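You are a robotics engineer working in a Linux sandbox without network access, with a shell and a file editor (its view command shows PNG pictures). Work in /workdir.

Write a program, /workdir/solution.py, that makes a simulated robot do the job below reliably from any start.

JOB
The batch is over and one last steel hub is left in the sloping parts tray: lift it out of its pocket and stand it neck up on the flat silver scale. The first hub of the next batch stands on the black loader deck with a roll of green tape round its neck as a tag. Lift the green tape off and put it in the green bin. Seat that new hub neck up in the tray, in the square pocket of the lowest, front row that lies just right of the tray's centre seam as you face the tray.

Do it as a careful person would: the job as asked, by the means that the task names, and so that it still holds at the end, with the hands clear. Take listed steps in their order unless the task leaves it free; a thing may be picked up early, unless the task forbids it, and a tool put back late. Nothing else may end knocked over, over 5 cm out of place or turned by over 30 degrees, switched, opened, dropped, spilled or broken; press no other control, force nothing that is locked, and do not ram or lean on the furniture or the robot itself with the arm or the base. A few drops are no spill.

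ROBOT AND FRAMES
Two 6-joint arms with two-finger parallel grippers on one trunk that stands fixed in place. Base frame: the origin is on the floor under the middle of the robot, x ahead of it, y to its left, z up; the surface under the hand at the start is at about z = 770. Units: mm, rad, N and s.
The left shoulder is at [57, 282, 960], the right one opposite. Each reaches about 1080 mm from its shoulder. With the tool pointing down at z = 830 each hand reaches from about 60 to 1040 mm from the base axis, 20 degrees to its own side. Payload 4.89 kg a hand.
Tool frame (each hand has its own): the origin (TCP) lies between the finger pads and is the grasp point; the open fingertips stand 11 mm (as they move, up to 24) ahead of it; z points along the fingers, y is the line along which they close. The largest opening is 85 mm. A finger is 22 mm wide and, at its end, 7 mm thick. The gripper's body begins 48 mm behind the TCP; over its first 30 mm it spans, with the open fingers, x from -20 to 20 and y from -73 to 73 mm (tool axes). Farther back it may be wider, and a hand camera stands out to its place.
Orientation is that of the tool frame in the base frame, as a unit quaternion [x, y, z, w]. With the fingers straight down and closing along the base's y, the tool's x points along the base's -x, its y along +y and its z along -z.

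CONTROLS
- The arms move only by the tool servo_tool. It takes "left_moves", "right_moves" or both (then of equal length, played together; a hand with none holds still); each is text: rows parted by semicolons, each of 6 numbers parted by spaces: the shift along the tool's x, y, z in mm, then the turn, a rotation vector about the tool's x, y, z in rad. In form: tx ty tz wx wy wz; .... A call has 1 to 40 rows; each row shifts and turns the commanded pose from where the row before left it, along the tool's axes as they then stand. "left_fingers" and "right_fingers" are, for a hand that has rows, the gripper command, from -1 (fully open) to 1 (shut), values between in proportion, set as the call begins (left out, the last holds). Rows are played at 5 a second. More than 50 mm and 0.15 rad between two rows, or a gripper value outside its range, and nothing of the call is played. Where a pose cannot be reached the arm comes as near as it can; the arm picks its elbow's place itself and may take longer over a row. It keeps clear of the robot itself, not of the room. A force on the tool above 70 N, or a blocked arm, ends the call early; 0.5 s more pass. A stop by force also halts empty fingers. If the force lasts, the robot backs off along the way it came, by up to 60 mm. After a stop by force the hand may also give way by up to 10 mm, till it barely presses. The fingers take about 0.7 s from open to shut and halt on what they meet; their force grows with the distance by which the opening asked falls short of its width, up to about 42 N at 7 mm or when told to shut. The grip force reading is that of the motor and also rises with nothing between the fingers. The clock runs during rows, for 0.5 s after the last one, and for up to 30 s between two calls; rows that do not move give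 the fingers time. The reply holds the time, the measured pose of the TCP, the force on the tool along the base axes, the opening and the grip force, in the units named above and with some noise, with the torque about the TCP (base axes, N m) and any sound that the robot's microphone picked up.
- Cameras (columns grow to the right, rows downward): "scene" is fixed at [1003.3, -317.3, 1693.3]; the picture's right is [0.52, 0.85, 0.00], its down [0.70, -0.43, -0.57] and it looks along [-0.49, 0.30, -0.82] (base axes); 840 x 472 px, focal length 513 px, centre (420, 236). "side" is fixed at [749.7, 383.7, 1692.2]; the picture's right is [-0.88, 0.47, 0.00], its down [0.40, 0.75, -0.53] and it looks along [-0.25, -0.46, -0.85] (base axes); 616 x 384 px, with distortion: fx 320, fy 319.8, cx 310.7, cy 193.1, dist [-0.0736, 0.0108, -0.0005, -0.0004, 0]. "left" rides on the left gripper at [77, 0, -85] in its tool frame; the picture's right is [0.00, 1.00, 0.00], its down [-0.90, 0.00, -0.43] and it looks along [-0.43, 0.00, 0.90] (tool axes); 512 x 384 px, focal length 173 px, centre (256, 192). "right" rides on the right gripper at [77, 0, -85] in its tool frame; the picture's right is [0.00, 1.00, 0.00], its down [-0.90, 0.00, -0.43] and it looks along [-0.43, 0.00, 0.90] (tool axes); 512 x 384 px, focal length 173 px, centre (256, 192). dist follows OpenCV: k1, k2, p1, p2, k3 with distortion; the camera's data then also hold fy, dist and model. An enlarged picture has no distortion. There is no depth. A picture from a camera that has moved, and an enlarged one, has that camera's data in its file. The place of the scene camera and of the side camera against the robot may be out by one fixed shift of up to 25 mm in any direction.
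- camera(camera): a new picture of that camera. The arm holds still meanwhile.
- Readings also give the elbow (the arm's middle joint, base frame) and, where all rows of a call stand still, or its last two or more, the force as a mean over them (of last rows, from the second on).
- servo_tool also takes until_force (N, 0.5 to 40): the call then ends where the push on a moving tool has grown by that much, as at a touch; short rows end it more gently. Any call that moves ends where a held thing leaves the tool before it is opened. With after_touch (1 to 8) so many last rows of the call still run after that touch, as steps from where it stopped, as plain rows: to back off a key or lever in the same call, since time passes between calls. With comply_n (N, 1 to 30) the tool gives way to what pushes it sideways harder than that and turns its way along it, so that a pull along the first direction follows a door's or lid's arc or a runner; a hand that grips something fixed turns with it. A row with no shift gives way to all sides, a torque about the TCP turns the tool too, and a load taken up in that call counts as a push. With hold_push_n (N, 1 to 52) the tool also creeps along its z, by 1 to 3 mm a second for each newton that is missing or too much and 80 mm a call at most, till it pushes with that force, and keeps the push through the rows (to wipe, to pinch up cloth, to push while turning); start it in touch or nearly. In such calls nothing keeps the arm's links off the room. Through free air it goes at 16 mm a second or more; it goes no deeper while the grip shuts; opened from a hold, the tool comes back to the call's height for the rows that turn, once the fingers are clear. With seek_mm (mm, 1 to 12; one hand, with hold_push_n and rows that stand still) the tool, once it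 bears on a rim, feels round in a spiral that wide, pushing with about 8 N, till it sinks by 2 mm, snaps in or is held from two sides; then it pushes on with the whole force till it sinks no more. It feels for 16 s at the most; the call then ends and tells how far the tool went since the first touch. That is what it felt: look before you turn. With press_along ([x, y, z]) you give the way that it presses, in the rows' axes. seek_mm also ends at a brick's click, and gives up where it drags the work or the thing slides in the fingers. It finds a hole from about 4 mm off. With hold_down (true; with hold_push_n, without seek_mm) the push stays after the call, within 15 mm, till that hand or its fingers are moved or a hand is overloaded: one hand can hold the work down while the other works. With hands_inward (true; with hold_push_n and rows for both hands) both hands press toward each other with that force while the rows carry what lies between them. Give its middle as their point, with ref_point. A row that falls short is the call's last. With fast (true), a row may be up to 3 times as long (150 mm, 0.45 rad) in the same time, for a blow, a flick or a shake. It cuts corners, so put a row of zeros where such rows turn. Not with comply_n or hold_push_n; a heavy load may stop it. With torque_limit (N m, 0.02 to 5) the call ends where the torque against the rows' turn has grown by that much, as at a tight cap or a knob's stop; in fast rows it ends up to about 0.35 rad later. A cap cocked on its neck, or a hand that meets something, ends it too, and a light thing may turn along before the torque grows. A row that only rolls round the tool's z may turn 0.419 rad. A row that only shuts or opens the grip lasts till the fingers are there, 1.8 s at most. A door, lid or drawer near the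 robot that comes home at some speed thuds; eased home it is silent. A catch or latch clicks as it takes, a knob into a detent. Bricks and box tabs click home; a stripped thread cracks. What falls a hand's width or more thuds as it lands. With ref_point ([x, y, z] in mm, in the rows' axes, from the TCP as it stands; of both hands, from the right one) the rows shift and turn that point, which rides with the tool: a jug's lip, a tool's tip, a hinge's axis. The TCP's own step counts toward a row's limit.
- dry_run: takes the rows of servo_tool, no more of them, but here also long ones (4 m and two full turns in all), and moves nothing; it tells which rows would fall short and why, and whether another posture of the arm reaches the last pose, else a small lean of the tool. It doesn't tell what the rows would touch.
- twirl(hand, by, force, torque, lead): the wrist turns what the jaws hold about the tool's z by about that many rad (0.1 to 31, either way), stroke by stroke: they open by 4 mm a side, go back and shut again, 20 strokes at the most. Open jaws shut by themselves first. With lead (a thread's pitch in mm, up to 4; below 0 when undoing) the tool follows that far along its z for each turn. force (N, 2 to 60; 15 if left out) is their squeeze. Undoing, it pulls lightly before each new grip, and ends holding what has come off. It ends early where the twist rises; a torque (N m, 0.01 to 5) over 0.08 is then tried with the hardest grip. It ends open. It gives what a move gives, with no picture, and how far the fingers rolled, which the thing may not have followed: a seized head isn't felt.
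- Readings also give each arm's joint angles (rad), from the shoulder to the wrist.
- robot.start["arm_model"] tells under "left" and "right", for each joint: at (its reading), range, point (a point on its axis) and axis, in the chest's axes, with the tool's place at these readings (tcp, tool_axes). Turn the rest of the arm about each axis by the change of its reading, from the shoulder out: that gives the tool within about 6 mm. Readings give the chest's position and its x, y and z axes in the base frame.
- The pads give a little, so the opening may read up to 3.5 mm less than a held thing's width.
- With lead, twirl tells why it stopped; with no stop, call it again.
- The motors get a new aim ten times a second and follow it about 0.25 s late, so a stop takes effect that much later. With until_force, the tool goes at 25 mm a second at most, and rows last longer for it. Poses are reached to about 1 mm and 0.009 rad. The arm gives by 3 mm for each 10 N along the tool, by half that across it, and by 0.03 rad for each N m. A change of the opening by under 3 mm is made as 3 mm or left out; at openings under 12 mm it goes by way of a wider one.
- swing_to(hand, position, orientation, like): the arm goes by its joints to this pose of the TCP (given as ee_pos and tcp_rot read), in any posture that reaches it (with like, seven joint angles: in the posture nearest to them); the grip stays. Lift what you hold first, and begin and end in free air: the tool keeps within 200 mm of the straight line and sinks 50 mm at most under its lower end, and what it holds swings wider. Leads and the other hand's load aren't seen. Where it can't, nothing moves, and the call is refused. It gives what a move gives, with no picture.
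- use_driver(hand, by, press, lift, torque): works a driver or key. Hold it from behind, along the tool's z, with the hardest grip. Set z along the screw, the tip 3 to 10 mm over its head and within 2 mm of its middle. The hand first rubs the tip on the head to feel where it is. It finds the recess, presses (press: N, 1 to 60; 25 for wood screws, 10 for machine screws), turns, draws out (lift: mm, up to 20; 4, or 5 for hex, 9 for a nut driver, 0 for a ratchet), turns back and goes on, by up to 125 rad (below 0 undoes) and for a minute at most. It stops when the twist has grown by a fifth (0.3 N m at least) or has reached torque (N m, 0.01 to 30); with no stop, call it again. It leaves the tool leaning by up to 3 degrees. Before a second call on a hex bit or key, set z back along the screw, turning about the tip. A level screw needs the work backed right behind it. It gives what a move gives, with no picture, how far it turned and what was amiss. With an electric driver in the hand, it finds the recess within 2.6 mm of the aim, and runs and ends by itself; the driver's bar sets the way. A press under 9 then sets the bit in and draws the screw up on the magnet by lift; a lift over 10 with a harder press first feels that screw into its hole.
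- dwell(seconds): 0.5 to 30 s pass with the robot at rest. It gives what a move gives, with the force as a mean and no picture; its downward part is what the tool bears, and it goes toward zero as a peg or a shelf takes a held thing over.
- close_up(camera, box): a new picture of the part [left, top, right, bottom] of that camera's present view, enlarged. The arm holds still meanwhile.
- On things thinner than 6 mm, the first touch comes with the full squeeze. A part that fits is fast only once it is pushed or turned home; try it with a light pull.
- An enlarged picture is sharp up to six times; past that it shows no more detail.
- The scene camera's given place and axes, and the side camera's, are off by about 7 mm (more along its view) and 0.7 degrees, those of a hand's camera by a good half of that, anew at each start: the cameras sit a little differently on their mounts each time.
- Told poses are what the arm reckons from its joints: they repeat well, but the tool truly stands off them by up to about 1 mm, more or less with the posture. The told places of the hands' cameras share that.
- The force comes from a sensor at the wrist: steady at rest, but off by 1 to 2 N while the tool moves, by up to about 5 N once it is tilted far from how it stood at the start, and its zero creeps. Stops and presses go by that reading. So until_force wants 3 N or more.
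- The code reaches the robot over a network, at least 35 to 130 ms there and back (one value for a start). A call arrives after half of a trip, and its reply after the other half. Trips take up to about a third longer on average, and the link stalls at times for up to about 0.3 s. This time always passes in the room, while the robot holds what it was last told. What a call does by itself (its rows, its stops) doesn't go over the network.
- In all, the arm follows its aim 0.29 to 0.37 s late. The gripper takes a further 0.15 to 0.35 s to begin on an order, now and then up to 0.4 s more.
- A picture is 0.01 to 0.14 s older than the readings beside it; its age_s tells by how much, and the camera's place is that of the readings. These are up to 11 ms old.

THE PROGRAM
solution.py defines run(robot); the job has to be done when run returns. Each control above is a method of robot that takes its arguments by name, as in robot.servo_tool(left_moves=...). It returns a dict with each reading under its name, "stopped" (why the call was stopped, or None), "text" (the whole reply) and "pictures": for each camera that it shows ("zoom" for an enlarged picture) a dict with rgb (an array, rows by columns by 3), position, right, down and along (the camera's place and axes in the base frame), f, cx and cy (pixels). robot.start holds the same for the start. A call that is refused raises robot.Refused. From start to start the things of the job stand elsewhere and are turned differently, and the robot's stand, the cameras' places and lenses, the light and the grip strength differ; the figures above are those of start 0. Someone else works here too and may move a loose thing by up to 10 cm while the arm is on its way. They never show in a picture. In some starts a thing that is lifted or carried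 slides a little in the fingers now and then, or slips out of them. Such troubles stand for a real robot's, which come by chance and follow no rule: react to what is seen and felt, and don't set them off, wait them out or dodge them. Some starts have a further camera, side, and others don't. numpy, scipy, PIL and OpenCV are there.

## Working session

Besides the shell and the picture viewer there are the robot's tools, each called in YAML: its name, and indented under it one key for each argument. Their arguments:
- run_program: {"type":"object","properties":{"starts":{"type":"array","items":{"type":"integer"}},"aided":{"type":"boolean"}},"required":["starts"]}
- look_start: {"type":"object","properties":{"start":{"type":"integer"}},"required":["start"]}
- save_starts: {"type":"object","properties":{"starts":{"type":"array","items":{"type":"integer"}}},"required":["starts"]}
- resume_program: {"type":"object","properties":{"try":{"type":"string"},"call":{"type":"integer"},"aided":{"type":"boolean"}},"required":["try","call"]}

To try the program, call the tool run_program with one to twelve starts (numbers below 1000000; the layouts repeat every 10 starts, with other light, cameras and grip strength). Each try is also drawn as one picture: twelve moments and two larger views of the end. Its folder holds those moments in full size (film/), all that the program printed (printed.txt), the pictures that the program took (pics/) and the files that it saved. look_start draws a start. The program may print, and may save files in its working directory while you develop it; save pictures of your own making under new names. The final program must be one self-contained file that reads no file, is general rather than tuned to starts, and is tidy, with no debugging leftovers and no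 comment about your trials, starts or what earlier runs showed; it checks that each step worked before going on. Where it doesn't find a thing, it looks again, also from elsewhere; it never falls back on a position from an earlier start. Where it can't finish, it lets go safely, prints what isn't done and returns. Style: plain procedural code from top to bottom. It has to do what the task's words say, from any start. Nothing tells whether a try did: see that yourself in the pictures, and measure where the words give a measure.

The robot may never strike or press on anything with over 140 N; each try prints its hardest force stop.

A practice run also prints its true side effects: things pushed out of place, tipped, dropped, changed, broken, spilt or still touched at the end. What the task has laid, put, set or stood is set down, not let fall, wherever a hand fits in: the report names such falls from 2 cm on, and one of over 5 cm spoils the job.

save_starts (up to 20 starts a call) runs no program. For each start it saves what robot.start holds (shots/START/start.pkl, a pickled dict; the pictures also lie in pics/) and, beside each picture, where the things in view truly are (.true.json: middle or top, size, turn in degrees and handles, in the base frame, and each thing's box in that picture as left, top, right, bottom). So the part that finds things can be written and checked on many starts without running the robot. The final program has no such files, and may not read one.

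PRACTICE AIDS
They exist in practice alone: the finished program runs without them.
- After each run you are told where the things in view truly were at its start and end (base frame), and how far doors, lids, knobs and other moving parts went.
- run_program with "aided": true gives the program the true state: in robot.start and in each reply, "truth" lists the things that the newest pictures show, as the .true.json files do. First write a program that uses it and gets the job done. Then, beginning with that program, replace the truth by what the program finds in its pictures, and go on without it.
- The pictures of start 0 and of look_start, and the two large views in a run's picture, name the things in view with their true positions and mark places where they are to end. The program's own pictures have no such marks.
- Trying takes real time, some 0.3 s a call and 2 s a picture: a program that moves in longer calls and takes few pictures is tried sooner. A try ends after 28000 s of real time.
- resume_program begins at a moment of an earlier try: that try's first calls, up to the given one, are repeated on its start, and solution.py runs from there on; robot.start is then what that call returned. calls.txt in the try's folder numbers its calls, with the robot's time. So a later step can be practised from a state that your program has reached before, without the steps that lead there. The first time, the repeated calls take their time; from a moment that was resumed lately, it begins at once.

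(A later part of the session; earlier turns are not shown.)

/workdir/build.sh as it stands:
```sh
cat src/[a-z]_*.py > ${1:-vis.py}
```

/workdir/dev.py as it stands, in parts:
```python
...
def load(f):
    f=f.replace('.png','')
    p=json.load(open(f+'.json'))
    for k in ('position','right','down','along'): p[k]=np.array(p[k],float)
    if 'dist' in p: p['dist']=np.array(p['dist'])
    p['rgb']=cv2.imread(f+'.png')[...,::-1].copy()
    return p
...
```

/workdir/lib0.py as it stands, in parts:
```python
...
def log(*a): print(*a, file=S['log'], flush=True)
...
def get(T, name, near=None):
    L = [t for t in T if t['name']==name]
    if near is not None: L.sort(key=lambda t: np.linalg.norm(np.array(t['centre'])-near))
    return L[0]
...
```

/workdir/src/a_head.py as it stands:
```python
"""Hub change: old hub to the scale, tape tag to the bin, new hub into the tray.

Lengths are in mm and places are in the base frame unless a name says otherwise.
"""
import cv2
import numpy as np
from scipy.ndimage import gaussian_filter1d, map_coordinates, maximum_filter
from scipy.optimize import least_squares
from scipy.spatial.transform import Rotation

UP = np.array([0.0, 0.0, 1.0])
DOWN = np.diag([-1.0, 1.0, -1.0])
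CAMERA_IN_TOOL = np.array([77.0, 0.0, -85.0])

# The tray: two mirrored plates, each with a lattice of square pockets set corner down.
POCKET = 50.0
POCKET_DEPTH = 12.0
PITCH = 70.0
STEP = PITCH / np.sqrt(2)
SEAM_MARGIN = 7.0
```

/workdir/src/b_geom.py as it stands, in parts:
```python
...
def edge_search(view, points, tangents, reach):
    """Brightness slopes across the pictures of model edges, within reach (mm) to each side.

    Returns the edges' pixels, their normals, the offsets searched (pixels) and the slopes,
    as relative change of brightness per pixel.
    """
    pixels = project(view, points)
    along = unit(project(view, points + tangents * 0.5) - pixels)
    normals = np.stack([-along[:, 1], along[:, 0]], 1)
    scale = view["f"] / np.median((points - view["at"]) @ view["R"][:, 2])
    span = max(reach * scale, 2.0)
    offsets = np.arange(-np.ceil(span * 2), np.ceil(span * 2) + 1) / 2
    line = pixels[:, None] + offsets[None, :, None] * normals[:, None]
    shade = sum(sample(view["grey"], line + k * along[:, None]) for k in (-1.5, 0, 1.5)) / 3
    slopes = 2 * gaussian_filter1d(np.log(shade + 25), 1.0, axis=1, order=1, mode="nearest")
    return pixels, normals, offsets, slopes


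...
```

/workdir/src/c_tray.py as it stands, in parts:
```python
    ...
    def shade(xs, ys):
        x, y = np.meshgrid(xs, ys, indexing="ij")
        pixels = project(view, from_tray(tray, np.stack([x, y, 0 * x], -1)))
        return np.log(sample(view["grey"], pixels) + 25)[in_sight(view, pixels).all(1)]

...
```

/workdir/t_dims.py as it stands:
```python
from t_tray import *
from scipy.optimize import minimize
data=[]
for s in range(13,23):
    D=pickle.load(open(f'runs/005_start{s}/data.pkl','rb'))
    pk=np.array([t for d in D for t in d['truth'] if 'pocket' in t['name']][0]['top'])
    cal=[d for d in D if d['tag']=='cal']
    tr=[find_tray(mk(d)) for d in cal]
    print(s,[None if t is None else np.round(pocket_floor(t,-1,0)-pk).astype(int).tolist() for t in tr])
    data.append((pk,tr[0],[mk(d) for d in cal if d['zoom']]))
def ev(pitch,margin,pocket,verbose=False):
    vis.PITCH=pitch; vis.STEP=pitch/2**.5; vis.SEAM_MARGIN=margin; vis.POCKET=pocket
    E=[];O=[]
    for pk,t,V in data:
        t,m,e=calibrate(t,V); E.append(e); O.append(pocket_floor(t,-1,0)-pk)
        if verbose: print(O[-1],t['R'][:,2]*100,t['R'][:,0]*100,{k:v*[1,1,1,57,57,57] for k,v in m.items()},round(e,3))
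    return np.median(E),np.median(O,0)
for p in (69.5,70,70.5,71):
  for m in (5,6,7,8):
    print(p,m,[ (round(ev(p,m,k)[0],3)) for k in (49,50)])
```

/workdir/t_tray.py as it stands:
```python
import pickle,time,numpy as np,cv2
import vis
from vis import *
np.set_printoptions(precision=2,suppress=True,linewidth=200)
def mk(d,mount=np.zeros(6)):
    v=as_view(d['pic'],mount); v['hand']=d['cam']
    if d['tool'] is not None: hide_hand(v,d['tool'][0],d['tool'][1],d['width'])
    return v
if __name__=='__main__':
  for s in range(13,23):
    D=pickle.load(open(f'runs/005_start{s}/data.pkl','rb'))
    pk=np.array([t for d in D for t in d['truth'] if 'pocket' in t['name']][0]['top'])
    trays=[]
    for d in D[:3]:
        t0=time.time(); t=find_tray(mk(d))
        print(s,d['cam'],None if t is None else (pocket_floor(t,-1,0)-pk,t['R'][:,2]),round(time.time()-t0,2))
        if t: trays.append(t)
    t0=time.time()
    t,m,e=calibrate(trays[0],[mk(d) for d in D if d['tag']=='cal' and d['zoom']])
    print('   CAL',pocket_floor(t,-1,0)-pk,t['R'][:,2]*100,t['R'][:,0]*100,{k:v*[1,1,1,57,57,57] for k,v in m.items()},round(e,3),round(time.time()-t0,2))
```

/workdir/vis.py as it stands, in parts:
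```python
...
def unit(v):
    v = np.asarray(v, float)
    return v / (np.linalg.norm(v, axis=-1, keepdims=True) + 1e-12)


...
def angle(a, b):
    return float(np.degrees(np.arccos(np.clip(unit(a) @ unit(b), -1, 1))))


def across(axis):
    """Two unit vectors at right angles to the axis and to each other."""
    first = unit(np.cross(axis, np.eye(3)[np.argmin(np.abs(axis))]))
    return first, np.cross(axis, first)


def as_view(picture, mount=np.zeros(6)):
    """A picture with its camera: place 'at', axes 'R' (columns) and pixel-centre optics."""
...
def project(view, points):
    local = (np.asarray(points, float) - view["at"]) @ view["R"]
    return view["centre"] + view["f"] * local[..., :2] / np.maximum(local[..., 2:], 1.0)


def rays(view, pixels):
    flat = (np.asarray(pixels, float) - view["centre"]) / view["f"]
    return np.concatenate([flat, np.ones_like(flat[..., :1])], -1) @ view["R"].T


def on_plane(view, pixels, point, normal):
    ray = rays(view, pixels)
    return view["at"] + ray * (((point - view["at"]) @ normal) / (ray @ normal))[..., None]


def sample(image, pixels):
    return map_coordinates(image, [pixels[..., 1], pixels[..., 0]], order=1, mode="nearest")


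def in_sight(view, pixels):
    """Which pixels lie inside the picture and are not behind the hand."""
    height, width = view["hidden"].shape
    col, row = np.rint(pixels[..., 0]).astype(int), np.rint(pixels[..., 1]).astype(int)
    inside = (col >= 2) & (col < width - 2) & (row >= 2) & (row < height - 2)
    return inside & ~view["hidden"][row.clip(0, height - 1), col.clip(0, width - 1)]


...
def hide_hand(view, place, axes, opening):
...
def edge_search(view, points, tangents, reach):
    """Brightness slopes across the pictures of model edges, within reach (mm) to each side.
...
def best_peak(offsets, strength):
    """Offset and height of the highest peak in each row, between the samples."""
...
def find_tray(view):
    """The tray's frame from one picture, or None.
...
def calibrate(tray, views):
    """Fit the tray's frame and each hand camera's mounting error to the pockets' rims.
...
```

```bash
cd /workdir; sed -i 's/data.append((pk,tr\[0\]/data.append((pk,tr[2]/; /print(s,\[None/d' t_dims.py; python3 t_dims.py
```

```text
69.5 5 [np.float64(0.412), np.float64(0.789)]
69.5 6 [np.float64(0.283), np.float64(0.693)]
69.5 7 [np.float64(0.349), np.float64(0.626)]
69.5 8 [np.float64(0.525), np.float64(0.663)]
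70 5 [np.float64(0.302), np.float64(0.684)]
70 6 [np.float64(0.141), np.float64(0.567)]
70 7 [np.float64(0.32), np.float64(0.498)]
70 8 [np.float64(0.516), np.float64(0.617)]
70.5 5 [np.float64(0.251), np.float64(0.541)]
70.5 6 [np.float64(0.119), np.float64(0.428)]
70.5 7 [np.float64(0.312), np.float64(0.401)]
70.5 8 [np.float64(0.509), np.float64(0.553)]
71 5 [np.float64(0.259), np.float64(0.415)]
71 6 [np.float64(0.189), np.float64(0.278)]
71 7 [np.float64(0.328), np.float64(0.32)]
71 8 [np.float64(0.526), np.float64(0.508)]
```

```bash
cd /workdir; sed -i '/^for p in/,$d' t_dims.py; cat >> t_dims.py <<'EOF'
for p in (70,70.3,70.7,71,71.5):
  for m in (5.5,5.75,6,6.25):
    print(p,m,[ float(round(ev(p,m,k)[0],3)) for k in (48,48.5,49,49.5)])
ev(70.7,6,49,True)
EOF
python3 t_dims.py
```

```text
70 5.5 [0.26, 0.156, 0.214, 0.423]
70 5.75 [0.279, 0.136, 0.175, 0.385]
70 6 [0.314, 0.149, 0.141, 0.358]
70 6.25 [0.329, 0.172, 0.16, 0.332]
70.3 5.5 [0.342, 0.186, 0.172, 0.33]
70.3 5.75 [0.359, 0.178, 0.133, 0.301]
70.3 6 [0.383, 0.196, 0.107, 0.265]
70.3 6.25 [0.406, 0.223, 0.138, 0.244]
70.7 5.5 [0.441, 0.256, 0.162, 0.229]
70.7 5.75 [0.469, 0.261, 0.135, 0.191]
70.7 6 [0.483, 0.297, 0.145, 0.152]
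70.7 6.25 [0.504, 0.324, 0.164, 0.152]
71 5.5 [0.525, 0.334, 0.195, 0.186]
71 5.75 [0.558, 0.345, 0.174, 0.145]
71 6 [0.559, 0.37, 0.189, 0.112]
71 6.25 [0.577, 0.404, 0.21, 0.129]
71.5 5.5 [0.667, 0.462, 0.28, 0.177]
71.5 5.75 [0.67, 0.486, 0.276, 0.149]
71.5 6 [0.681, 0.502, 0.306, 0.153]
71.5 6.25 [0.679, 0.525, 0.345, 0.169]
[-0.17  0.29  1.17] [-25.88  -0.04  96.59] [96.59 -0.49 25.88] {'left': array([-5.63,  4.21,  2.75,  0.53,  0.06,  0.44]), 'right': array([-2.24,  1.8 , -0.03,  0.23,  0.3 ,  0.22])} 0.133
[ 0.18 -0.95  2.9 ] [-26.29   0.18  96.48] [96.48  0.02 26.29] {'left': array([-4.32, -2.59, -2.98, -0.06,  0.06,  0.11]), 'right': array([ 1.92, -0.32,  7.18,  0.38, -0.37, -0.47])} 0.128
[-0.19 -0.64  1.57] [-26.01   0.01  96.56] [96.56  0.52 26.01] {'left': array([ 5.09, -2.18, -4.48, -0.14,  0.58, -0.13]), 'right': array([ 0.37, -0.78, -3.23,  0.25,  0.2 ,  0.26])} 0.16
[-0.01 -0.39  1.17] [-25.97  -0.03  96.57] [96.57  0.02 25.97] {'left': array([ 0.64,  0.39, -0.42,  0.16, -0.27,  0.28]), 'right': array([-1.71,  4.11,  2.37, -0.21, -0.2 ,  0.04])} 0.126
[0.59 1.38 1.41] [-26.03  -0.13  96.55] [96.55 -0.21 26.03] {'left': array([ 1.64, -2.54, -6.03, -0.14,  0.03,  0.23]), 'right': array([ 1.09,  4.97,  8.72,  0.16, -0.13,  0.43])} 0.149
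[-0.48  1.26  1.29] [-25.86  -0.23  96.6 ] [96.6  -0.35 25.86] {'left': array([-3.94,  0.18, -1.85, -0.31, -0.11, -0.19]), 'right': array([-3.24, -1.07,  3.54, -0.13, -0.28,  0.  ])} 0.147
[-0.85  0.95  2.82] [-26.02   0.03  96.56] [96.56 -0.11 26.02] {'left': array([ 1.36,  1.35, -9.12,  0.07, -0.04,  0.23]), 'right': array([ 5.09,  0.49, -4.6 ,  0.08, -0.47, -0.01])} 0.142
[ 0.03 -0.47  2.12] [-25.8    0.13  96.61] [96.61  0.23 25.8 ] {'left': array([-3.52,  1.05,  6.43,  0.36, -0.08,  0.19]), 'right': array([ 1.19,  0.1 ,  1.24,  0.23,  0.05, -0.05])} 0.158
[-0.28 -0.43  1.6 ] [-25.92   0.16  96.58] [96.58  0.23 25.92] {'left': array([ 2.3 , -1.01, -1.27, -0.41, -0.05, -0.22])} 0.118
[-0.08  0.54  2.28] [-25.87   0.1   96.6 ] [96.6   0.05 25.87] {'left': array([ 1.01,  2.14,  3.5 , -0.05,  0.17,  0.18]), 'right': array([ 4.25, -2.52, -1.74, -0.52, -0.09, -0.17])} 0.163
```

```bash
cd /workdir; python3 - <<'EOF'
s=open('src/b_geom.py').read()
s=s.replace('''    slopes = 2 * gaussian_filter1d(np.log(shade + 25), 1.0, axis=1, order=1, mode="nearest")
    return pixels, normals, offsets, slopes
''','''    slopes = 2 * gaussian_filter1d(shade, 1.0, axis=1, order=1, mode="nearest")
    return pixels, normals, offsets, slopes / (shade.mean(1, keepdims=True) + 25)
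''')
open('src/b_geom.py','w').write(s)
EOF
sed -i 's/POCKET_DEPTH = 12.0/POCKET_DEPTH = 14.0/' src/a_head.py; sh build.sh; sed -i '/^for p in/,$d' t_dims.py; cat >> t_dims.py <<'EOF'
for p in (70.3,70.7,71,71.4):
  for m in (5.8,6,6.2):
    print(p,m,[ float(round(ev(p,m,k)[0],3)) for k in (49.25,49.5,49.75,50,50.25)], ev(p,m,49.75)[1])
EOF
python3 t_dims.py
```

```text
70.3 5.8 [0.089, 0.109, 0.201, 0.319, 0.418] [0.35 0.49 0.03]
70.3 6 [0.095, 0.086, 0.179, 0.297, 0.405] [ 0.48  0.28 -0.08]
70.3 6.2 [0.116, 0.1, 0.165, 0.275, 0.387] [ 0.59  0.06 -0.18]
70.7 5.8 [0.153, 0.098, 0.108, 0.193, 0.312] [ 0.25  0.17 -0.16]
70.7 6 [0.172, 0.098, 0.083, 0.17, 0.287] [ 0.34 -0.04 -0.24]
70.7 6.2 [0.196, 0.12, 0.093, 0.156, 0.267] [ 0.46 -0.25 -0.28]
71 5.8 [0.239, 0.138, 0.093, 0.124, 0.216] [ 0.14 -0.06 -0.28]
71 6 [0.261, 0.156, 0.089, 0.095, 0.19] [ 0.25 -0.28 -0.31]
71 6.2 [0.286, 0.174, 0.108, 0.096, 0.171] [ 0.37 -0.49 -0.35]
71.4 5.8 [0.349, 0.248, 0.15, 0.099, 0.125] [ 0.02 -0.38 -0.38]
71.4 6 [0.362, 0.267, 0.162, 0.095, 0.096] [ 0.14 -0.6  -0.41]
71.4 6.2 [0.392, 0.294, 0.184, 0.111, 0.092] [ 0.27 -0.81 -0.45]
```

```bash
cd /workdir; python3 - <<'EOF'
h=open('src/a_head.py').read()
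h=h[:h.index('# The tray')]+'''# The tray: two mirrored plates, each with a lattice of square pockets set corner down.
POCKET = 49.8
POCKET_DEPTH = 14.0
STEP = 50.0
PITCH = STEP * np.sqrt(2)
SEAM_MARGIN = 6.0

# Round things, as (radius, height over the middle): outer profile, bore, and visible creases.
HUB = {"name": "hub",
       "profile": np.array([(22, -36), (23, -35), (23, -10), (31.5, -9.9), (33, -8.5), (33, -2),
                            (30, 1), (18, 1.01), (16, 3), (16, 35), (15, 36)]),
       "bore": (10, 0),
       "creases": [(23, -35), (23, -10), (33, -8.5), (33, -2), (30, 1), (18, 1.01), (16, 35), (10, 35),
                   (15, 36), (11, 36)]}
TAPE = {"name": "tape", "profile": np.array([(31, -9.5), (31, 9.5)]), "bore": (17, -10),
        "creases": [(r, h) for r in (17, 20, 31) for h in (-9.5, 9.5)]}
'''
open('src/a_head.py','w').write(h)
EOF
cat > src/d_round.py <<'EOF'


# ---------------------------------------------------------------- hubs and tape

def outline(shape, at, axis, eye):
    """Points and tangents of the edges of a round thing that can be seen from the eye."""
    u, v = across(axis)
    points, tangents = [], []
    for radius, height in shape["creases"]:
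        turns = np.linspace(0, 2 * np.pi, int(radius * 2), endpoint=False)[:, None]
        points.append(at + height * axis + radius * (np.cos(turns) * u + np.sin(turns) * v))
        tangents.append(np.cos(turns) * v - np.sin(turns) * u)
    aside = (eye - at) - ((eye - at) @ axis) * axis
    distance, towards = np.linalg.norm(aside), unit(aside)
    for (radius, low), (other, high) in zip(shape["profile"][:-1], shape["profile"][1:]):
        if radius == other and distance > radius + 10:
            lean = radius / distance
            heights = np.arange(low + 1.5, high - 1, 2.0)[:, None]
            for side in (-1, 1):
                out = lean * towards + side * np.sqrt(1 - lean ** 2) * np.cross(axis, towards)
                points.append(at + radius * out + heights * axis)
                tangents.append(np.tile(axis, (len(heights), 1)))
    points, tangents = np.concatenate(points), np.concatenate(tangents)
    path = (points - at)[:, None] + unit(eye - points)[:, None] * (np.arange(1, 26) ** 1.4)[:, None]
    height = path @ axis
    radius = np.sqrt(np.maximum((path ** 2).sum(2) - height ** 2, 0))
    outer = np.interp(height, shape["profile"][:, 1], shape["profile"][:, 0], 0, 0)
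    inner = np.where(height > shape["bore"][1], shape["bore"][0] + 0.1, 0)
    free = ~((radius < outer - 0.1) & (radius > inner)).any(1)
    return points[free], tangents[free]


def hull_points(shape, at, axis):
    u, v = across(axis)
    turns = np.linspace(0, 2 * np.pi, 24, endpoint=False)[:, None]
    ring = np.cos(turns) * u + np.sin(turns) * v
    return np.concatenate([at + height * axis + radius * ring for radius, height in shape["profile"]])


def fit_round(shape, views, at, axis, locked=(), reaches=(5, 4, 3, 2, 1.5, 1.2, 1)):
    """Draw the thing's edges onto those in the pictures.

    locked holds motions (shift, turn) that the thing cannot make. Returns the thing: its middle,
    its axis and the share of its edges that the pictures bear out.
    """
    hits = np.zeros(0)
    for reach in reaches:
        rows, misses, weights = [], [], []
        for view in views:
            points, tangents = outline(shape, at, axis, view["at"])
            seen = in_sight(view, project(view, points))
            points, tangents = points[seen], tangents[seen]
            if len(points) < 30:
                continue
            pixels, normals, offsets, slopes = edge_search(view, points, tangents, reach)
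            nearness = np.exp(-(offsets / offsets[-1]) ** 2)
            offset, height = best_peak(offsets, np.abs(slopes) * nearness)
            marks = pixels + offset[:, None] * normals
            plane = unit(np.cross(rays(view, marks), rays(view, marks + normals[:, ::-1] * [1, -1])))
            rows.append(np.c_[plane, np.cross(points - at, plane) / 30])
            misses.append(((view["at"] - points) * plane).sum(1))
            weights.append(height ** 2 / (height ** 2 + 0.03 ** 2))
        if not rows:
            return {"shape": shape, "at": at, "axis": axis, "score": 0.0}
        rows, misses, weights = (np.concatenate(part) for part in (rows, misses, weights))
        stiffness = 0.3 * np.eye(6) + sum(1e4 * np.outer(motion, motion) for motion in locked)
        step = np.zeros(6)
        for _ in range(4):
            hits = weights / (1 + ((rows @ step - misses) / (0.4 * reach)) ** 2)
            step = np.linalg.solve(rows.T @ (rows * hits[:, None]) + stiffness, rows.T @ (hits * misses))
        at, axis = at + step[:3], Rotation.from_rotvec(step[3:] / 30).apply(axis)
    return {"shape": shape, "at": at, "axis": axis, "score": float(hits.mean())}


def resting(normal):
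    """The motions that a thing standing flat on a surface cannot make."""
    return [np.r_[normal, 0, 0, 0]] + [np.r_[0, 0, 0, side] for side in across(normal)]


def templates(shape):
    """Axes spread over all directions, and the thing's edge pattern as seen along z for each."""
    if "templates" not in shape:
        k = np.arange(420) + 0.5
        z = 1 - 2 * k / len(k)
        axes = np.c_[np.sqrt(1 - z * z) * np.cos(2.39996 * k), np.sqrt(1 - z * z) * np.sin(2.39996 * k), z]
        camera = {"at": np.array([0.0, 0.0, -280.0]), "R": np.eye(3), "f": 280 / CELL,
                  "centre": np.full(2, PATCH // 2)}
        bank = np.zeros((len(axes), 2, PATCH, PATCH), np.float32)
        for pattern, axis in zip(bank, axes):
            points, tangents = outline(shape, np.zeros(3), axis, camera["at"])
            pixels = project(camera, points)
            x, y = unit(project(camera, points + tangents) - pixels).T
            col, row = np.rint(pixels).astype(int).clip(0, PATCH - 1).T
            for plane, value in zip(pattern, (y * y - x * x, -2 * x * y)):
                np.add.at(plane, (row, col), value)
                plane[:] = cv2.GaussianBlur(plane, (0, 0), 0.6)
            pattern /= np.sqrt(np.maximum(np.hypot(*pattern), 0.35))
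        bank = bank.reshape(len(axes), -1)
        shape["templates"] = axes, bank / np.linalg.norm(bank, axis=1, keepdims=True)
    return shape["templates"]


def match_round(shape, view, spot, like=None):
    """The best rough pose (strength, middle, axis) within a tile round the spot."""
    distance = np.linalg.norm(spot - view["at"])
    ahead = unit(spot - view["at"])
    size = 2 * (PATCH + int(TILE / CELL))
    camera = {"at": view["at"], "R": np.stack([*across(ahead), ahead], 1), "f": 2 * distance / CELL,
              "centre": np.full(2, (size - 1) / 2)}
    pixels = project(view, view["at"] + distance * rays(camera, np.stack(np.meshgrid(*[np.arange(size)] * 2), -1)))
    seen = in_sight(view, pixels)
    if not seen[PATCH:-PATCH, PATCH:-PATCH].any():
        return 0.0, spot, UP
    shade = cv2.GaussianBlur(np.log(sample(view["grey"], pixels) + 25), (0, 0), 0.6)
    gy, gx = np.gradient(shade)
    weight = cv2.erode(seen.astype(np.float32), np.ones((3, 3))) / (gx * gx + gy * gy + 0.04 ** 2)
    field = np.stack([cv2.resize(np.float32(part * weight), None, fx=0.5, fy=0.5, interpolation=cv2.INTER_AREA)
                      for part in (gx * gx - gy * gy, 2 * gx * gy)])
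    windows = np.lib.stride_tricks.sliding_window_view(field, (2, PATCH, PATCH))[0]
    axes, bank = templates(shape)
    axes = axes @ camera["R"].T
    if like is not None:
        allowed = axes @ like > np.cos(np.radians(20))
        axes, bank = axes[allowed], bank[allowed]
    strengths = windows.reshape(*windows.shape[:2], -1) @ bank.T
    row, col, k = np.unravel_index(np.argmax(strengths), strengths.shape)
    ray = rays(camera, 2 * (np.array([col, row]) + PATCH // 2) + 0.5)
    return float(strengths[row, col, k]), view["at"] + distance * ray, axes[k]
EOF
cat >> src/a_head.py <<'EOF'

# Rough search: mm to a cell of an edge pattern, cells across a pattern, and mm across a search tile.
CELL = 2.5
PATCH = 39
TILE = 70
EOF
sh build.sh; cat > devlib.py <<'EOF'
import pickle,time,os,numpy as np,cv2
import vis
from vis import *
np.set_printoptions(precision=2,suppress=True,linewidth=200)
def mk(d,mounts={}):
    v=as_view(d['pic'],mounts.get(d['cam'],np.zeros(6))); v['hand']=d['cam']
    if d['tool'] is not None: hide_hand(v,d['tool'][0],d['tool'][1],d['width'])
    return v
def loadrun(s):
    D=pickle.load(open(f'runs/005_start{s}/data.pkl','rb'))
    cal=[d for d in D if d['tag']=='cal']
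    t=find_tray(mk(cal[2]))
    t,m,e=calibrate(t,[mk(d) for d in cal if d['zoom']])
    return D,t,m
def draw(v,th,scale=1):
    im=cv2.resize(v['rgb'],None,fx=scale,fy=scale,interpolation=cv2.INTER_CUBIC)
    p,_=outline(th['shape'],th['at'],th['axis'],v['at'])
    px=project(v,p)
    for q,ok in zip(px,in_sight(v,px)):
        q=(q+0.5)*scale-0.5
        cv2.circle(im,(int(round(q[0]*4)),int(round(q[1]*4))),4,(255,0,0) if ok else (0,0,255),-1,cv2.LINE_AA,2)
    return im
def crop(v,th,size=400,half=55):
    c=project(v,th['at']); w=half*v['f']/((th['at']-v['at'])@v['R'][:,2]); sc=size/2/w
    im=draw(v,th,sc); c=(c+.5)*sc
    return cv2.getRectSubPix(im,(size,size),(float(c[0]),float(c[1])))
def hubtruth(d,near):
    return min([t for t in d['truth'] if t['name']=='steel hub'],key=lambda t:np.linalg.norm(np.array(t['centre'])-near))
def aim(v,z):
    return on_plane(v,np.array(v['rgb'].shape[1::-1])/2,np.array([0,0,z]),UP)
def grid(ims,cols):
    while len(ims)%cols: ims.append(np.zeros_like(ims[0]))
    return np.vstack([np.hstack(ims[i:i+cols]) for i in range(0,len(ims),cols)])[...,::-1]
EOF
cat > t2.py <<'EOF'
from devlib import *
ims=[]
t0=time.time(); templates(HUB); print('bank',time.time()-t0)
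for s in range(13,23):
    D,tray,m=loadrun(s)
    F=[d for d in D if d['tag']=='fall' and d['zoom']]
    V=[mk(d,m) for d in F]
    T=hubtruth(F[0],aim(V[0],805)); c=np.array(T['centre'])
    t0=time.time()
    st,at,ax=match_round(HUB,V[0],c+[15,-20,0])
    t1=time.time()
    a=fit_round(HUB,V[:1],at,ax); b=fit_round(HUB,V,a['at'],a['axis'])
    print(s,round(st,2),at-c,round(angle(ax,UP)),'| one',a['at']-c,round(angle(a['axis'],UP),1),round(a['score'],2),'| two',b['at']-c,round(angle(b['axis'],UP),1),T['tilt'],round(b['score'],2),round(t1-t0,2),round(time.time()-t1,2))
    if s in (13,15,16,19,20,22): ims+=[crop(V[0],b,480)]
cv2.imwrite('v/a.png',grid(ims,3))
EOF
python3 t2.py
```

```text
bank 0.45906949043273926
13 5.91 [ 39.08 -47.45   6.9 ] 79 | one [ 36.79 -49.2   -0.53] 90.4 0.22 | two [ 38.38 -47.65   1.76] 82.8 116 0.23 0.11 0.05
14 7.03 [ 0.8  -0.04 -5.  ] 64 | one [0.22 0.01 1.57] 68.3 0.67 | two [ 0.52 -0.16 -0.04] 68.1 69 0.65 0.04 0.05
15 5.02 [ 19.85 -20.     1.22] 137 | one [ 19.44 -19.84   5.7 ] 136.6 0.33 | two [ 20.05 -21.69   3.61] 142.6 69 0.36 0.11 0.04
16 12.56 [ 0.76 -0.06 -4.99] 9 | one [ 1.13  1.76 -7.3 ] 5.0 0.45 | two [ 0.   -0.1   0.07] 0.1 0 0.75 0.04 0.05
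17 6.84 [ 0.87  2.42 -5.38] 71 | one [0.59 1.14 0.4 ] 68.9 0.77 | two [ 0.73  1.09 -0.3 ] 68.9 69 0.74 0.04 0.05
18 13.09 [ 0.78  2.45 -5.02] 9 | one [ 1.77  2.99 -7.12] 5.4 0.44 | two [ 0.57  0.94 -0.04] 0.2 0 0.78 0.11 0.05
19 8.46 [ 0.89  2.41 -5.45] 56 | one [-0.34  1.03  1.23] 53.8 0.72 | two [-0.23  0.89  0.28] 53.8 54 0.71 0.04 0.06
20 7.13 [ 0.67 -0.05 -4.64] 67 | one [0.12 0.22 1.51] 68.5 0.67 | two [0.09 0.21 0.62] 68.7 69 0.68 0.04 0.05
21 12.91 [ 0.89 -0.09 -5.44] 10 | one [ 0.83  1.07 -6.59] 5.3 0.45 | two [ 0.44 -0.57 -0.96] 0.5 0 0.7 0.02 0.05
22 6.51 [ 0.77 -0.08 -5.09] 119 | one [0.38 0.09 1.84] 115.3 0.77 | two [0.69 0.07 2.11] 115.4 116 0.72 0.04 0.04
```

View /workdir/v/a.png

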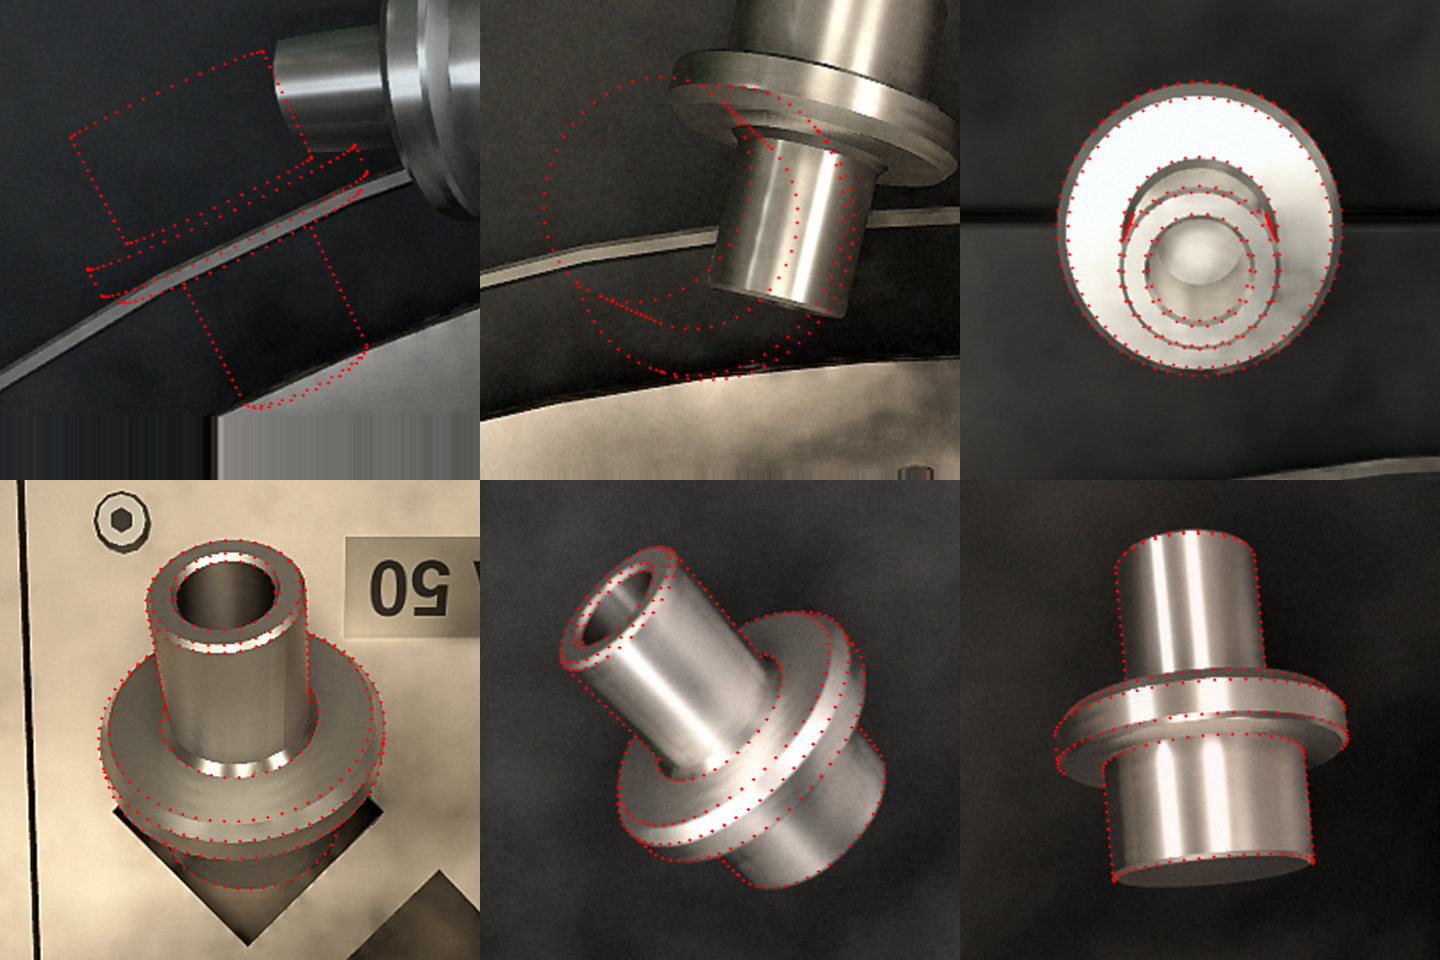

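```bash
cd /workdir && ls -la . src runs | head -100 && cat src/a_head.py src/b_geom.py
```

```text
.:
total 108
drwxr-xr-x  8 agent agent  4096 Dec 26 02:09 .
drwxr-xr-x 22 root  root   4096 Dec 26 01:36 ..
-rw-r--r--  1 agent agent    34 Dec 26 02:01 build.sh
-rw-r--r--  1 agent agent   703 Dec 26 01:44 dev.py
-rw-r--r--  1 agent agent  1547 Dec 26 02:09 devlib.py
-rw-r--r--  1 agent agent  3273 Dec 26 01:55 lib0.py
-rw-r--r--  1 agent agent   448 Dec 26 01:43 mont.py
drwxr-xr-x  2 agent agent  4096 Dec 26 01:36 pics
drwxr-xr-x 26 agent agent  4096 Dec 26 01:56 runs
drwxr-xr-x 22 agent agent  4096 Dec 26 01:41 shots
-rw-r--r--  1 agent agent  8962 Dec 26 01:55 solution.py
drwxr-xr-x  2 agent agent  4096 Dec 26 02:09 src
drwxr-xr-x  3 agent agent  4096 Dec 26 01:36 start0
-rw-r--r--  1 agent agent   625 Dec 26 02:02 t1.py
-rw-r--r--  1 agent agent   760 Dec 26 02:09 t2.py
-rw-r--r--  1 agent agent   936 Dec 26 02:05 t_dims.py
-rw-r--r--  1 agent agent  1252 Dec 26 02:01 t_rect.py
-rw-r--r--  1 agent agent   967 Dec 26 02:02 t_tray.py
drwxr-xr-x  2 agent agent  4096 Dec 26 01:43 v
-rw-r--r--  1 agent agent 21646 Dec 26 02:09 vis.py

runs:
total 104
drwxr-xr-x 26 agent agent 4096 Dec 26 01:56 .
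drwxr-xr-x  8 agent agent 4096 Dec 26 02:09 ..
drwxr-xr-x  4 agent agent 4096 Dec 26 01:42 002_start0
drwxr-xr-x  4 agent agent 4096 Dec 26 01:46 003_start0
drwxr-xr-x  4 agent agent 4096 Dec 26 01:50 004_start1
drwxr-xr-x  4 agent agent 4096 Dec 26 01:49 004_start10
drwxr-xr-x  4 agent agent 4096 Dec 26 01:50 004_start11
drwxr-xr-x  4 agent agent 4096 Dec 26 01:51 004_start12
drwxr-xr-x  4 agent agent 4096 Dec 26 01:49 004_start2
drwxr-xr-x  4 agent agent 4096 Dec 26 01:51 004_start3
drwxr-xr-x  4 agent agent 4096 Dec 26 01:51 004_start4
drwxr-xr-x  4 agent agent 4096 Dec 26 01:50 004_start5
drwxr-xr-x  4 agent agent 4096 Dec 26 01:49 004_start6
drwxr-xr-x  4 agent agent 4096 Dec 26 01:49 004_start7
drwxr-xr-x  4 agent agent 4096 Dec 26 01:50 004_start8
drwxr-xr-x  4 agent agent 4096 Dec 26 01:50 004_start9
drwxr-xr-x  4 agent agent 4096 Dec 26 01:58 005_start13
drwxr-xr-x  4 agent agent 4096 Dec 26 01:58 005_start14
drwxr-xr-x  4 agent agent 4096 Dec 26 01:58 005_start15
drwxr-xr-x  4 agent agent 4096 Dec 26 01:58 005_start16
drwxr-xr-x  4 agent agent 4096 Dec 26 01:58 005_start17
drwxr-xr-x  4 agent agent 4096 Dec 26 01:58 005_start18
drwxr-xr-x  4 agent agent 4096 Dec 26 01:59 005_start19
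drwxr-xr-x  4 agent agent 4096 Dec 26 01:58 005_start20
drwxr-xr-x  4 agent agent 4096 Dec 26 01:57 005_start21
drwxr-xr-x  4 agent agent 4096 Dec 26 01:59 005_start22

src:
total 36
drwxr-xr-x 2 agent agent 4096 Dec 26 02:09 .
drwxr-xr-x 8 agent agent 4096 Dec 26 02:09 ..
-rw-r--r-- 1 agent agent 1410 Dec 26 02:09 a_head.py
-rw-r--r-- 1 agent agent 5346 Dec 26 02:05 b_geom.py
-rw-r--r-- 1 agent agent 7897 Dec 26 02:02 c_tray.py
-rw-r--r-- 1 agent agent 6993 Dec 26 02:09 d_round.py
"""Hub change: old hub to the scale, tape tag to the bin, new hub into the tray.

Lengths are in mm and places are in the base frame unless a name says otherwise.
"""
import cv2
import numpy as np
from scipy.ndimage import gaussian_filter1d, map_coordinates, maximum_filter
from scipy.optimize import least_squares
from scipy.spatial.transform import Rotation

UP = np.array([0.0, 0.0, 1.0])
DOWN = np.diag([-1.0, 1.0, -1.0])
CAMERA_IN_TOOL = np.array([77.0, 0.0, -85.0])

# The tray: two mirrored plates, each with a lattice of square pockets set corner down.
POCKET = 49.8
POCKET_DEPTH = 14.0
STEP = 50.0
PITCH = STEP * np.sqrt(2)
SEAM_MARGIN = 6.0

# Round things, as (radius, height over the middle): outer profile, bore, and visible creases.
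HUB = {"name": "hub",
       "profile": np.array([(22, -36), (23, -35), (23, -10), (31.5, -9.9), (33, -8.5), (33, -2),
                            (30, 1), (18, 1.01), (16, 3), (16, 35), (15, 36)]),
       "bore": (10, 0),
       "creases": [(23, -35), (23, -10), (33, -8.5), (33, -2), (30, 1), (18, 1.01), (16, 35), (10, 35),
                   (15, 36), (11, 36)]}
TAPE = {"name": "tape", "profile": np.array([(31, -9.5), (31, 9.5)]), "bore": (17, -10),
        "creases": [(r, h) for r in (17, 20, 31) for h in (-9.5, 9.5)]}

# Rough search: mm to a cell of an edge pattern, cells across a pattern, and mm across a search tile.
CELL = 2.5
PATCH = 39
TILE = 70


# ---------------------------------------------------------------- geometry and pictures

def unit(v):
    v = np.asarray(v, float)
    return v / (np.linalg.norm(v, axis=-1, keepdims=True) + 1e-12)


def turn(axis, degrees):
    return Rotation.from_rotvec(unit(axis) * np.radians(degrees)).as_matrix()


def angle(a, b):
    return float(np.degrees(np.arccos(np.clip(unit(a) @ unit(b), -1, 1))))


def across(axis):
    """Two unit vectors at right angles to the axis and to each other."""
    first = unit(np.cross(axis, np.eye(3)[np.argmin(np.abs(axis))]))
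    return first, np.cross(axis, first)


def as_view(picture, mount=np.zeros(6)):
    """A picture with its camera: place 'at', axes 'R' (columns) and pixel-centre optics."""
    rgb, f = np.ascontiguousarray(picture["rgb"]), float(picture["f"])
    centre = np.array([picture["cx"], picture["cy"]]) - 0.5
    if picture.get("dist") is not None:
        new = np.array([[f, 0, centre[0]], [0, f, centre[1]], [0, 0, 1]])
        old = new.copy()
        old[1, 1] = picture.get("fy", f)
        rgb = cv2.undistort(rgb, old, np.array(picture["dist"], float), None, new)
    axes = Rotation.from_matrix(np.stack([picture[k] for k in ("right", "down", "along")], 1))
    view = {"rgb": rgb, "f": f, "centre": centre, "hidden": np.zeros(rgb.shape[:2], bool),
            "at": np.array(picture["position"], float), "R": axes.as_matrix(),
            "grey": cv2.GaussianBlur(rgb.astype(np.float32).mean(2), (0, 0), 0.8)}
    return remount(view, mount)


def remount(view, mount):
    """The view with its camera shifted and turned, in its own axes, by a mounting error."""
    return dict(view, at=view["at"] + view["R"] @ mount[:3],
                R=view["R"] @ Rotation.from_rotvec(mount[3:]).as_matrix())


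def project(view, points):
    local = (np.asarray(points, float) - view["at"]) @ view["R"]
    return view["centre"] + view["f"] * local[..., :2] / np.maximum(local[..., 2:], 1.0)


def rays(view, pixels):
    flat = (np.asarray(pixels, float) - view["centre"]) / view["f"]
    return np.concatenate([flat, np.ones_like(flat[..., :1])], -1) @ view["R"].T


def on_plane(view, pixels, point, normal):
    ray = rays(view, pixels)
    return view["at"] + ray * (((point - view["at"]) @ normal) / (ray @ normal))[..., None]


def sample(image, pixels):
    return map_coordinates(image, [pixels[..., 1], pixels[..., 0]], order=1, mode="nearest")


def in_sight(view, pixels):
    """Which pixels lie inside the picture and are not behind the hand."""
    height, width = view["hidden"].shape
    col, row = np.rint(pixels[..., 0]).astype(int), np.rint(pixels[..., 1]).astype(int)
    inside = (col >= 2) & (col < width - 2) & (row >= 2) & (row < height - 2)
    return inside & ~view["hidden"][row.clip(0, height - 1), col.clip(0, width - 1)]


def hide(view, points):
    """Mark the outline round these points as showing nothing of use."""
    mask = view["hidden"].astype(np.uint8)
    hull = cv2.convexHull(project(view, points).clip(-9000, 9000).astype(np.int32))
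    view["hidden"] = cv2.fillConvexPoly(mask, hull, 1) > 0


def hide_hand(view, place, axes, opening):
    half = opening / 2
    tip = finger_reach(opening) + 1.5
    boxes = [((-24, 24), (-75, 75), (-80, -46))]
    for side in (-1, 1):
        boxes.append(((-12.5, 12.5), (side * (half - 1), side * (half + 9)), (-30, tip)))
        boxes.append(((-21, 21), (side * (half - 2), side * (half + 30)), (-50, tip - 40)))
    for xs, ys, zs in boxes:
        hide(view, place + np.array([[x, y, z] for x in xs for y in ys for z in zs]) @ axes.T)


def finger_reach(opening):
    """How far the fingertips stand ahead of the TCP."""
    return float(np.interp(opening, [0, 32, 62, 85], [24, 23, 18.5, 11]))


def edge_search(view, points, tangents, reach):
    """Brightness slopes across the pictures of model edges, within reach (mm) to each side.

    Returns the edges' pixels, their normals, the offsets searched (pixels) and the slopes,
    as relative change of brightness per pixel.
    """
    pixels = project(view, points)
    along = unit(project(view, points + tangents * 0.5) - pixels)
    normals = np.stack([-along[:, 1], along[:, 0]], 1)
    scale = view["f"] / np.median((points - view["at"]) @ view["R"][:, 2])
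    span = max(reach * scale, 2.0)
    offsets = np.arange(-np.ceil(span * 2), np.ceil(span * 2) + 1) / 2
    line = pixels[:, None] + offsets[None, :, None] * normals[:, None]
    shade = sum(sample(view["grey"], line + k * along[:, None]) for k in (-1.5, 0, 1.5)) / 3
    slopes = 2 * gaussian_filter1d(shade, 1.0, axis=1, order=1, mode="nearest")
    return pixels, normals, offsets, slopes / (shade.mean(1, keepdims=True) + 25)


def best_peak(offsets, strength):
    """Offset and height of the highest peak in each row, between the samples."""
    rows = np.arange(len(strength))
    peak = np.zeros_like(strength, bool)
    peak[:, 1:-1] = (strength[:, 1:-1] >= strength[:, :-2]) & (strength[:, 1:-1] > strength[:, 2:])
    k = np.argmax(np.where(peak, strength, -1), 1).clip(1, len(offsets) - 2)
    before, top, after = strength[rows, k - 1], strength[rows, k], strength[rows, k + 1]
    shift = (0.5 * (before - after) / np.minimum(before - 2 * top + after, -1e-9)).clip(-1, 1)
    return offsets[k] + shift * (offsets[1] - offsets[0]), np.where(peak[rows, k], top, 0)
```

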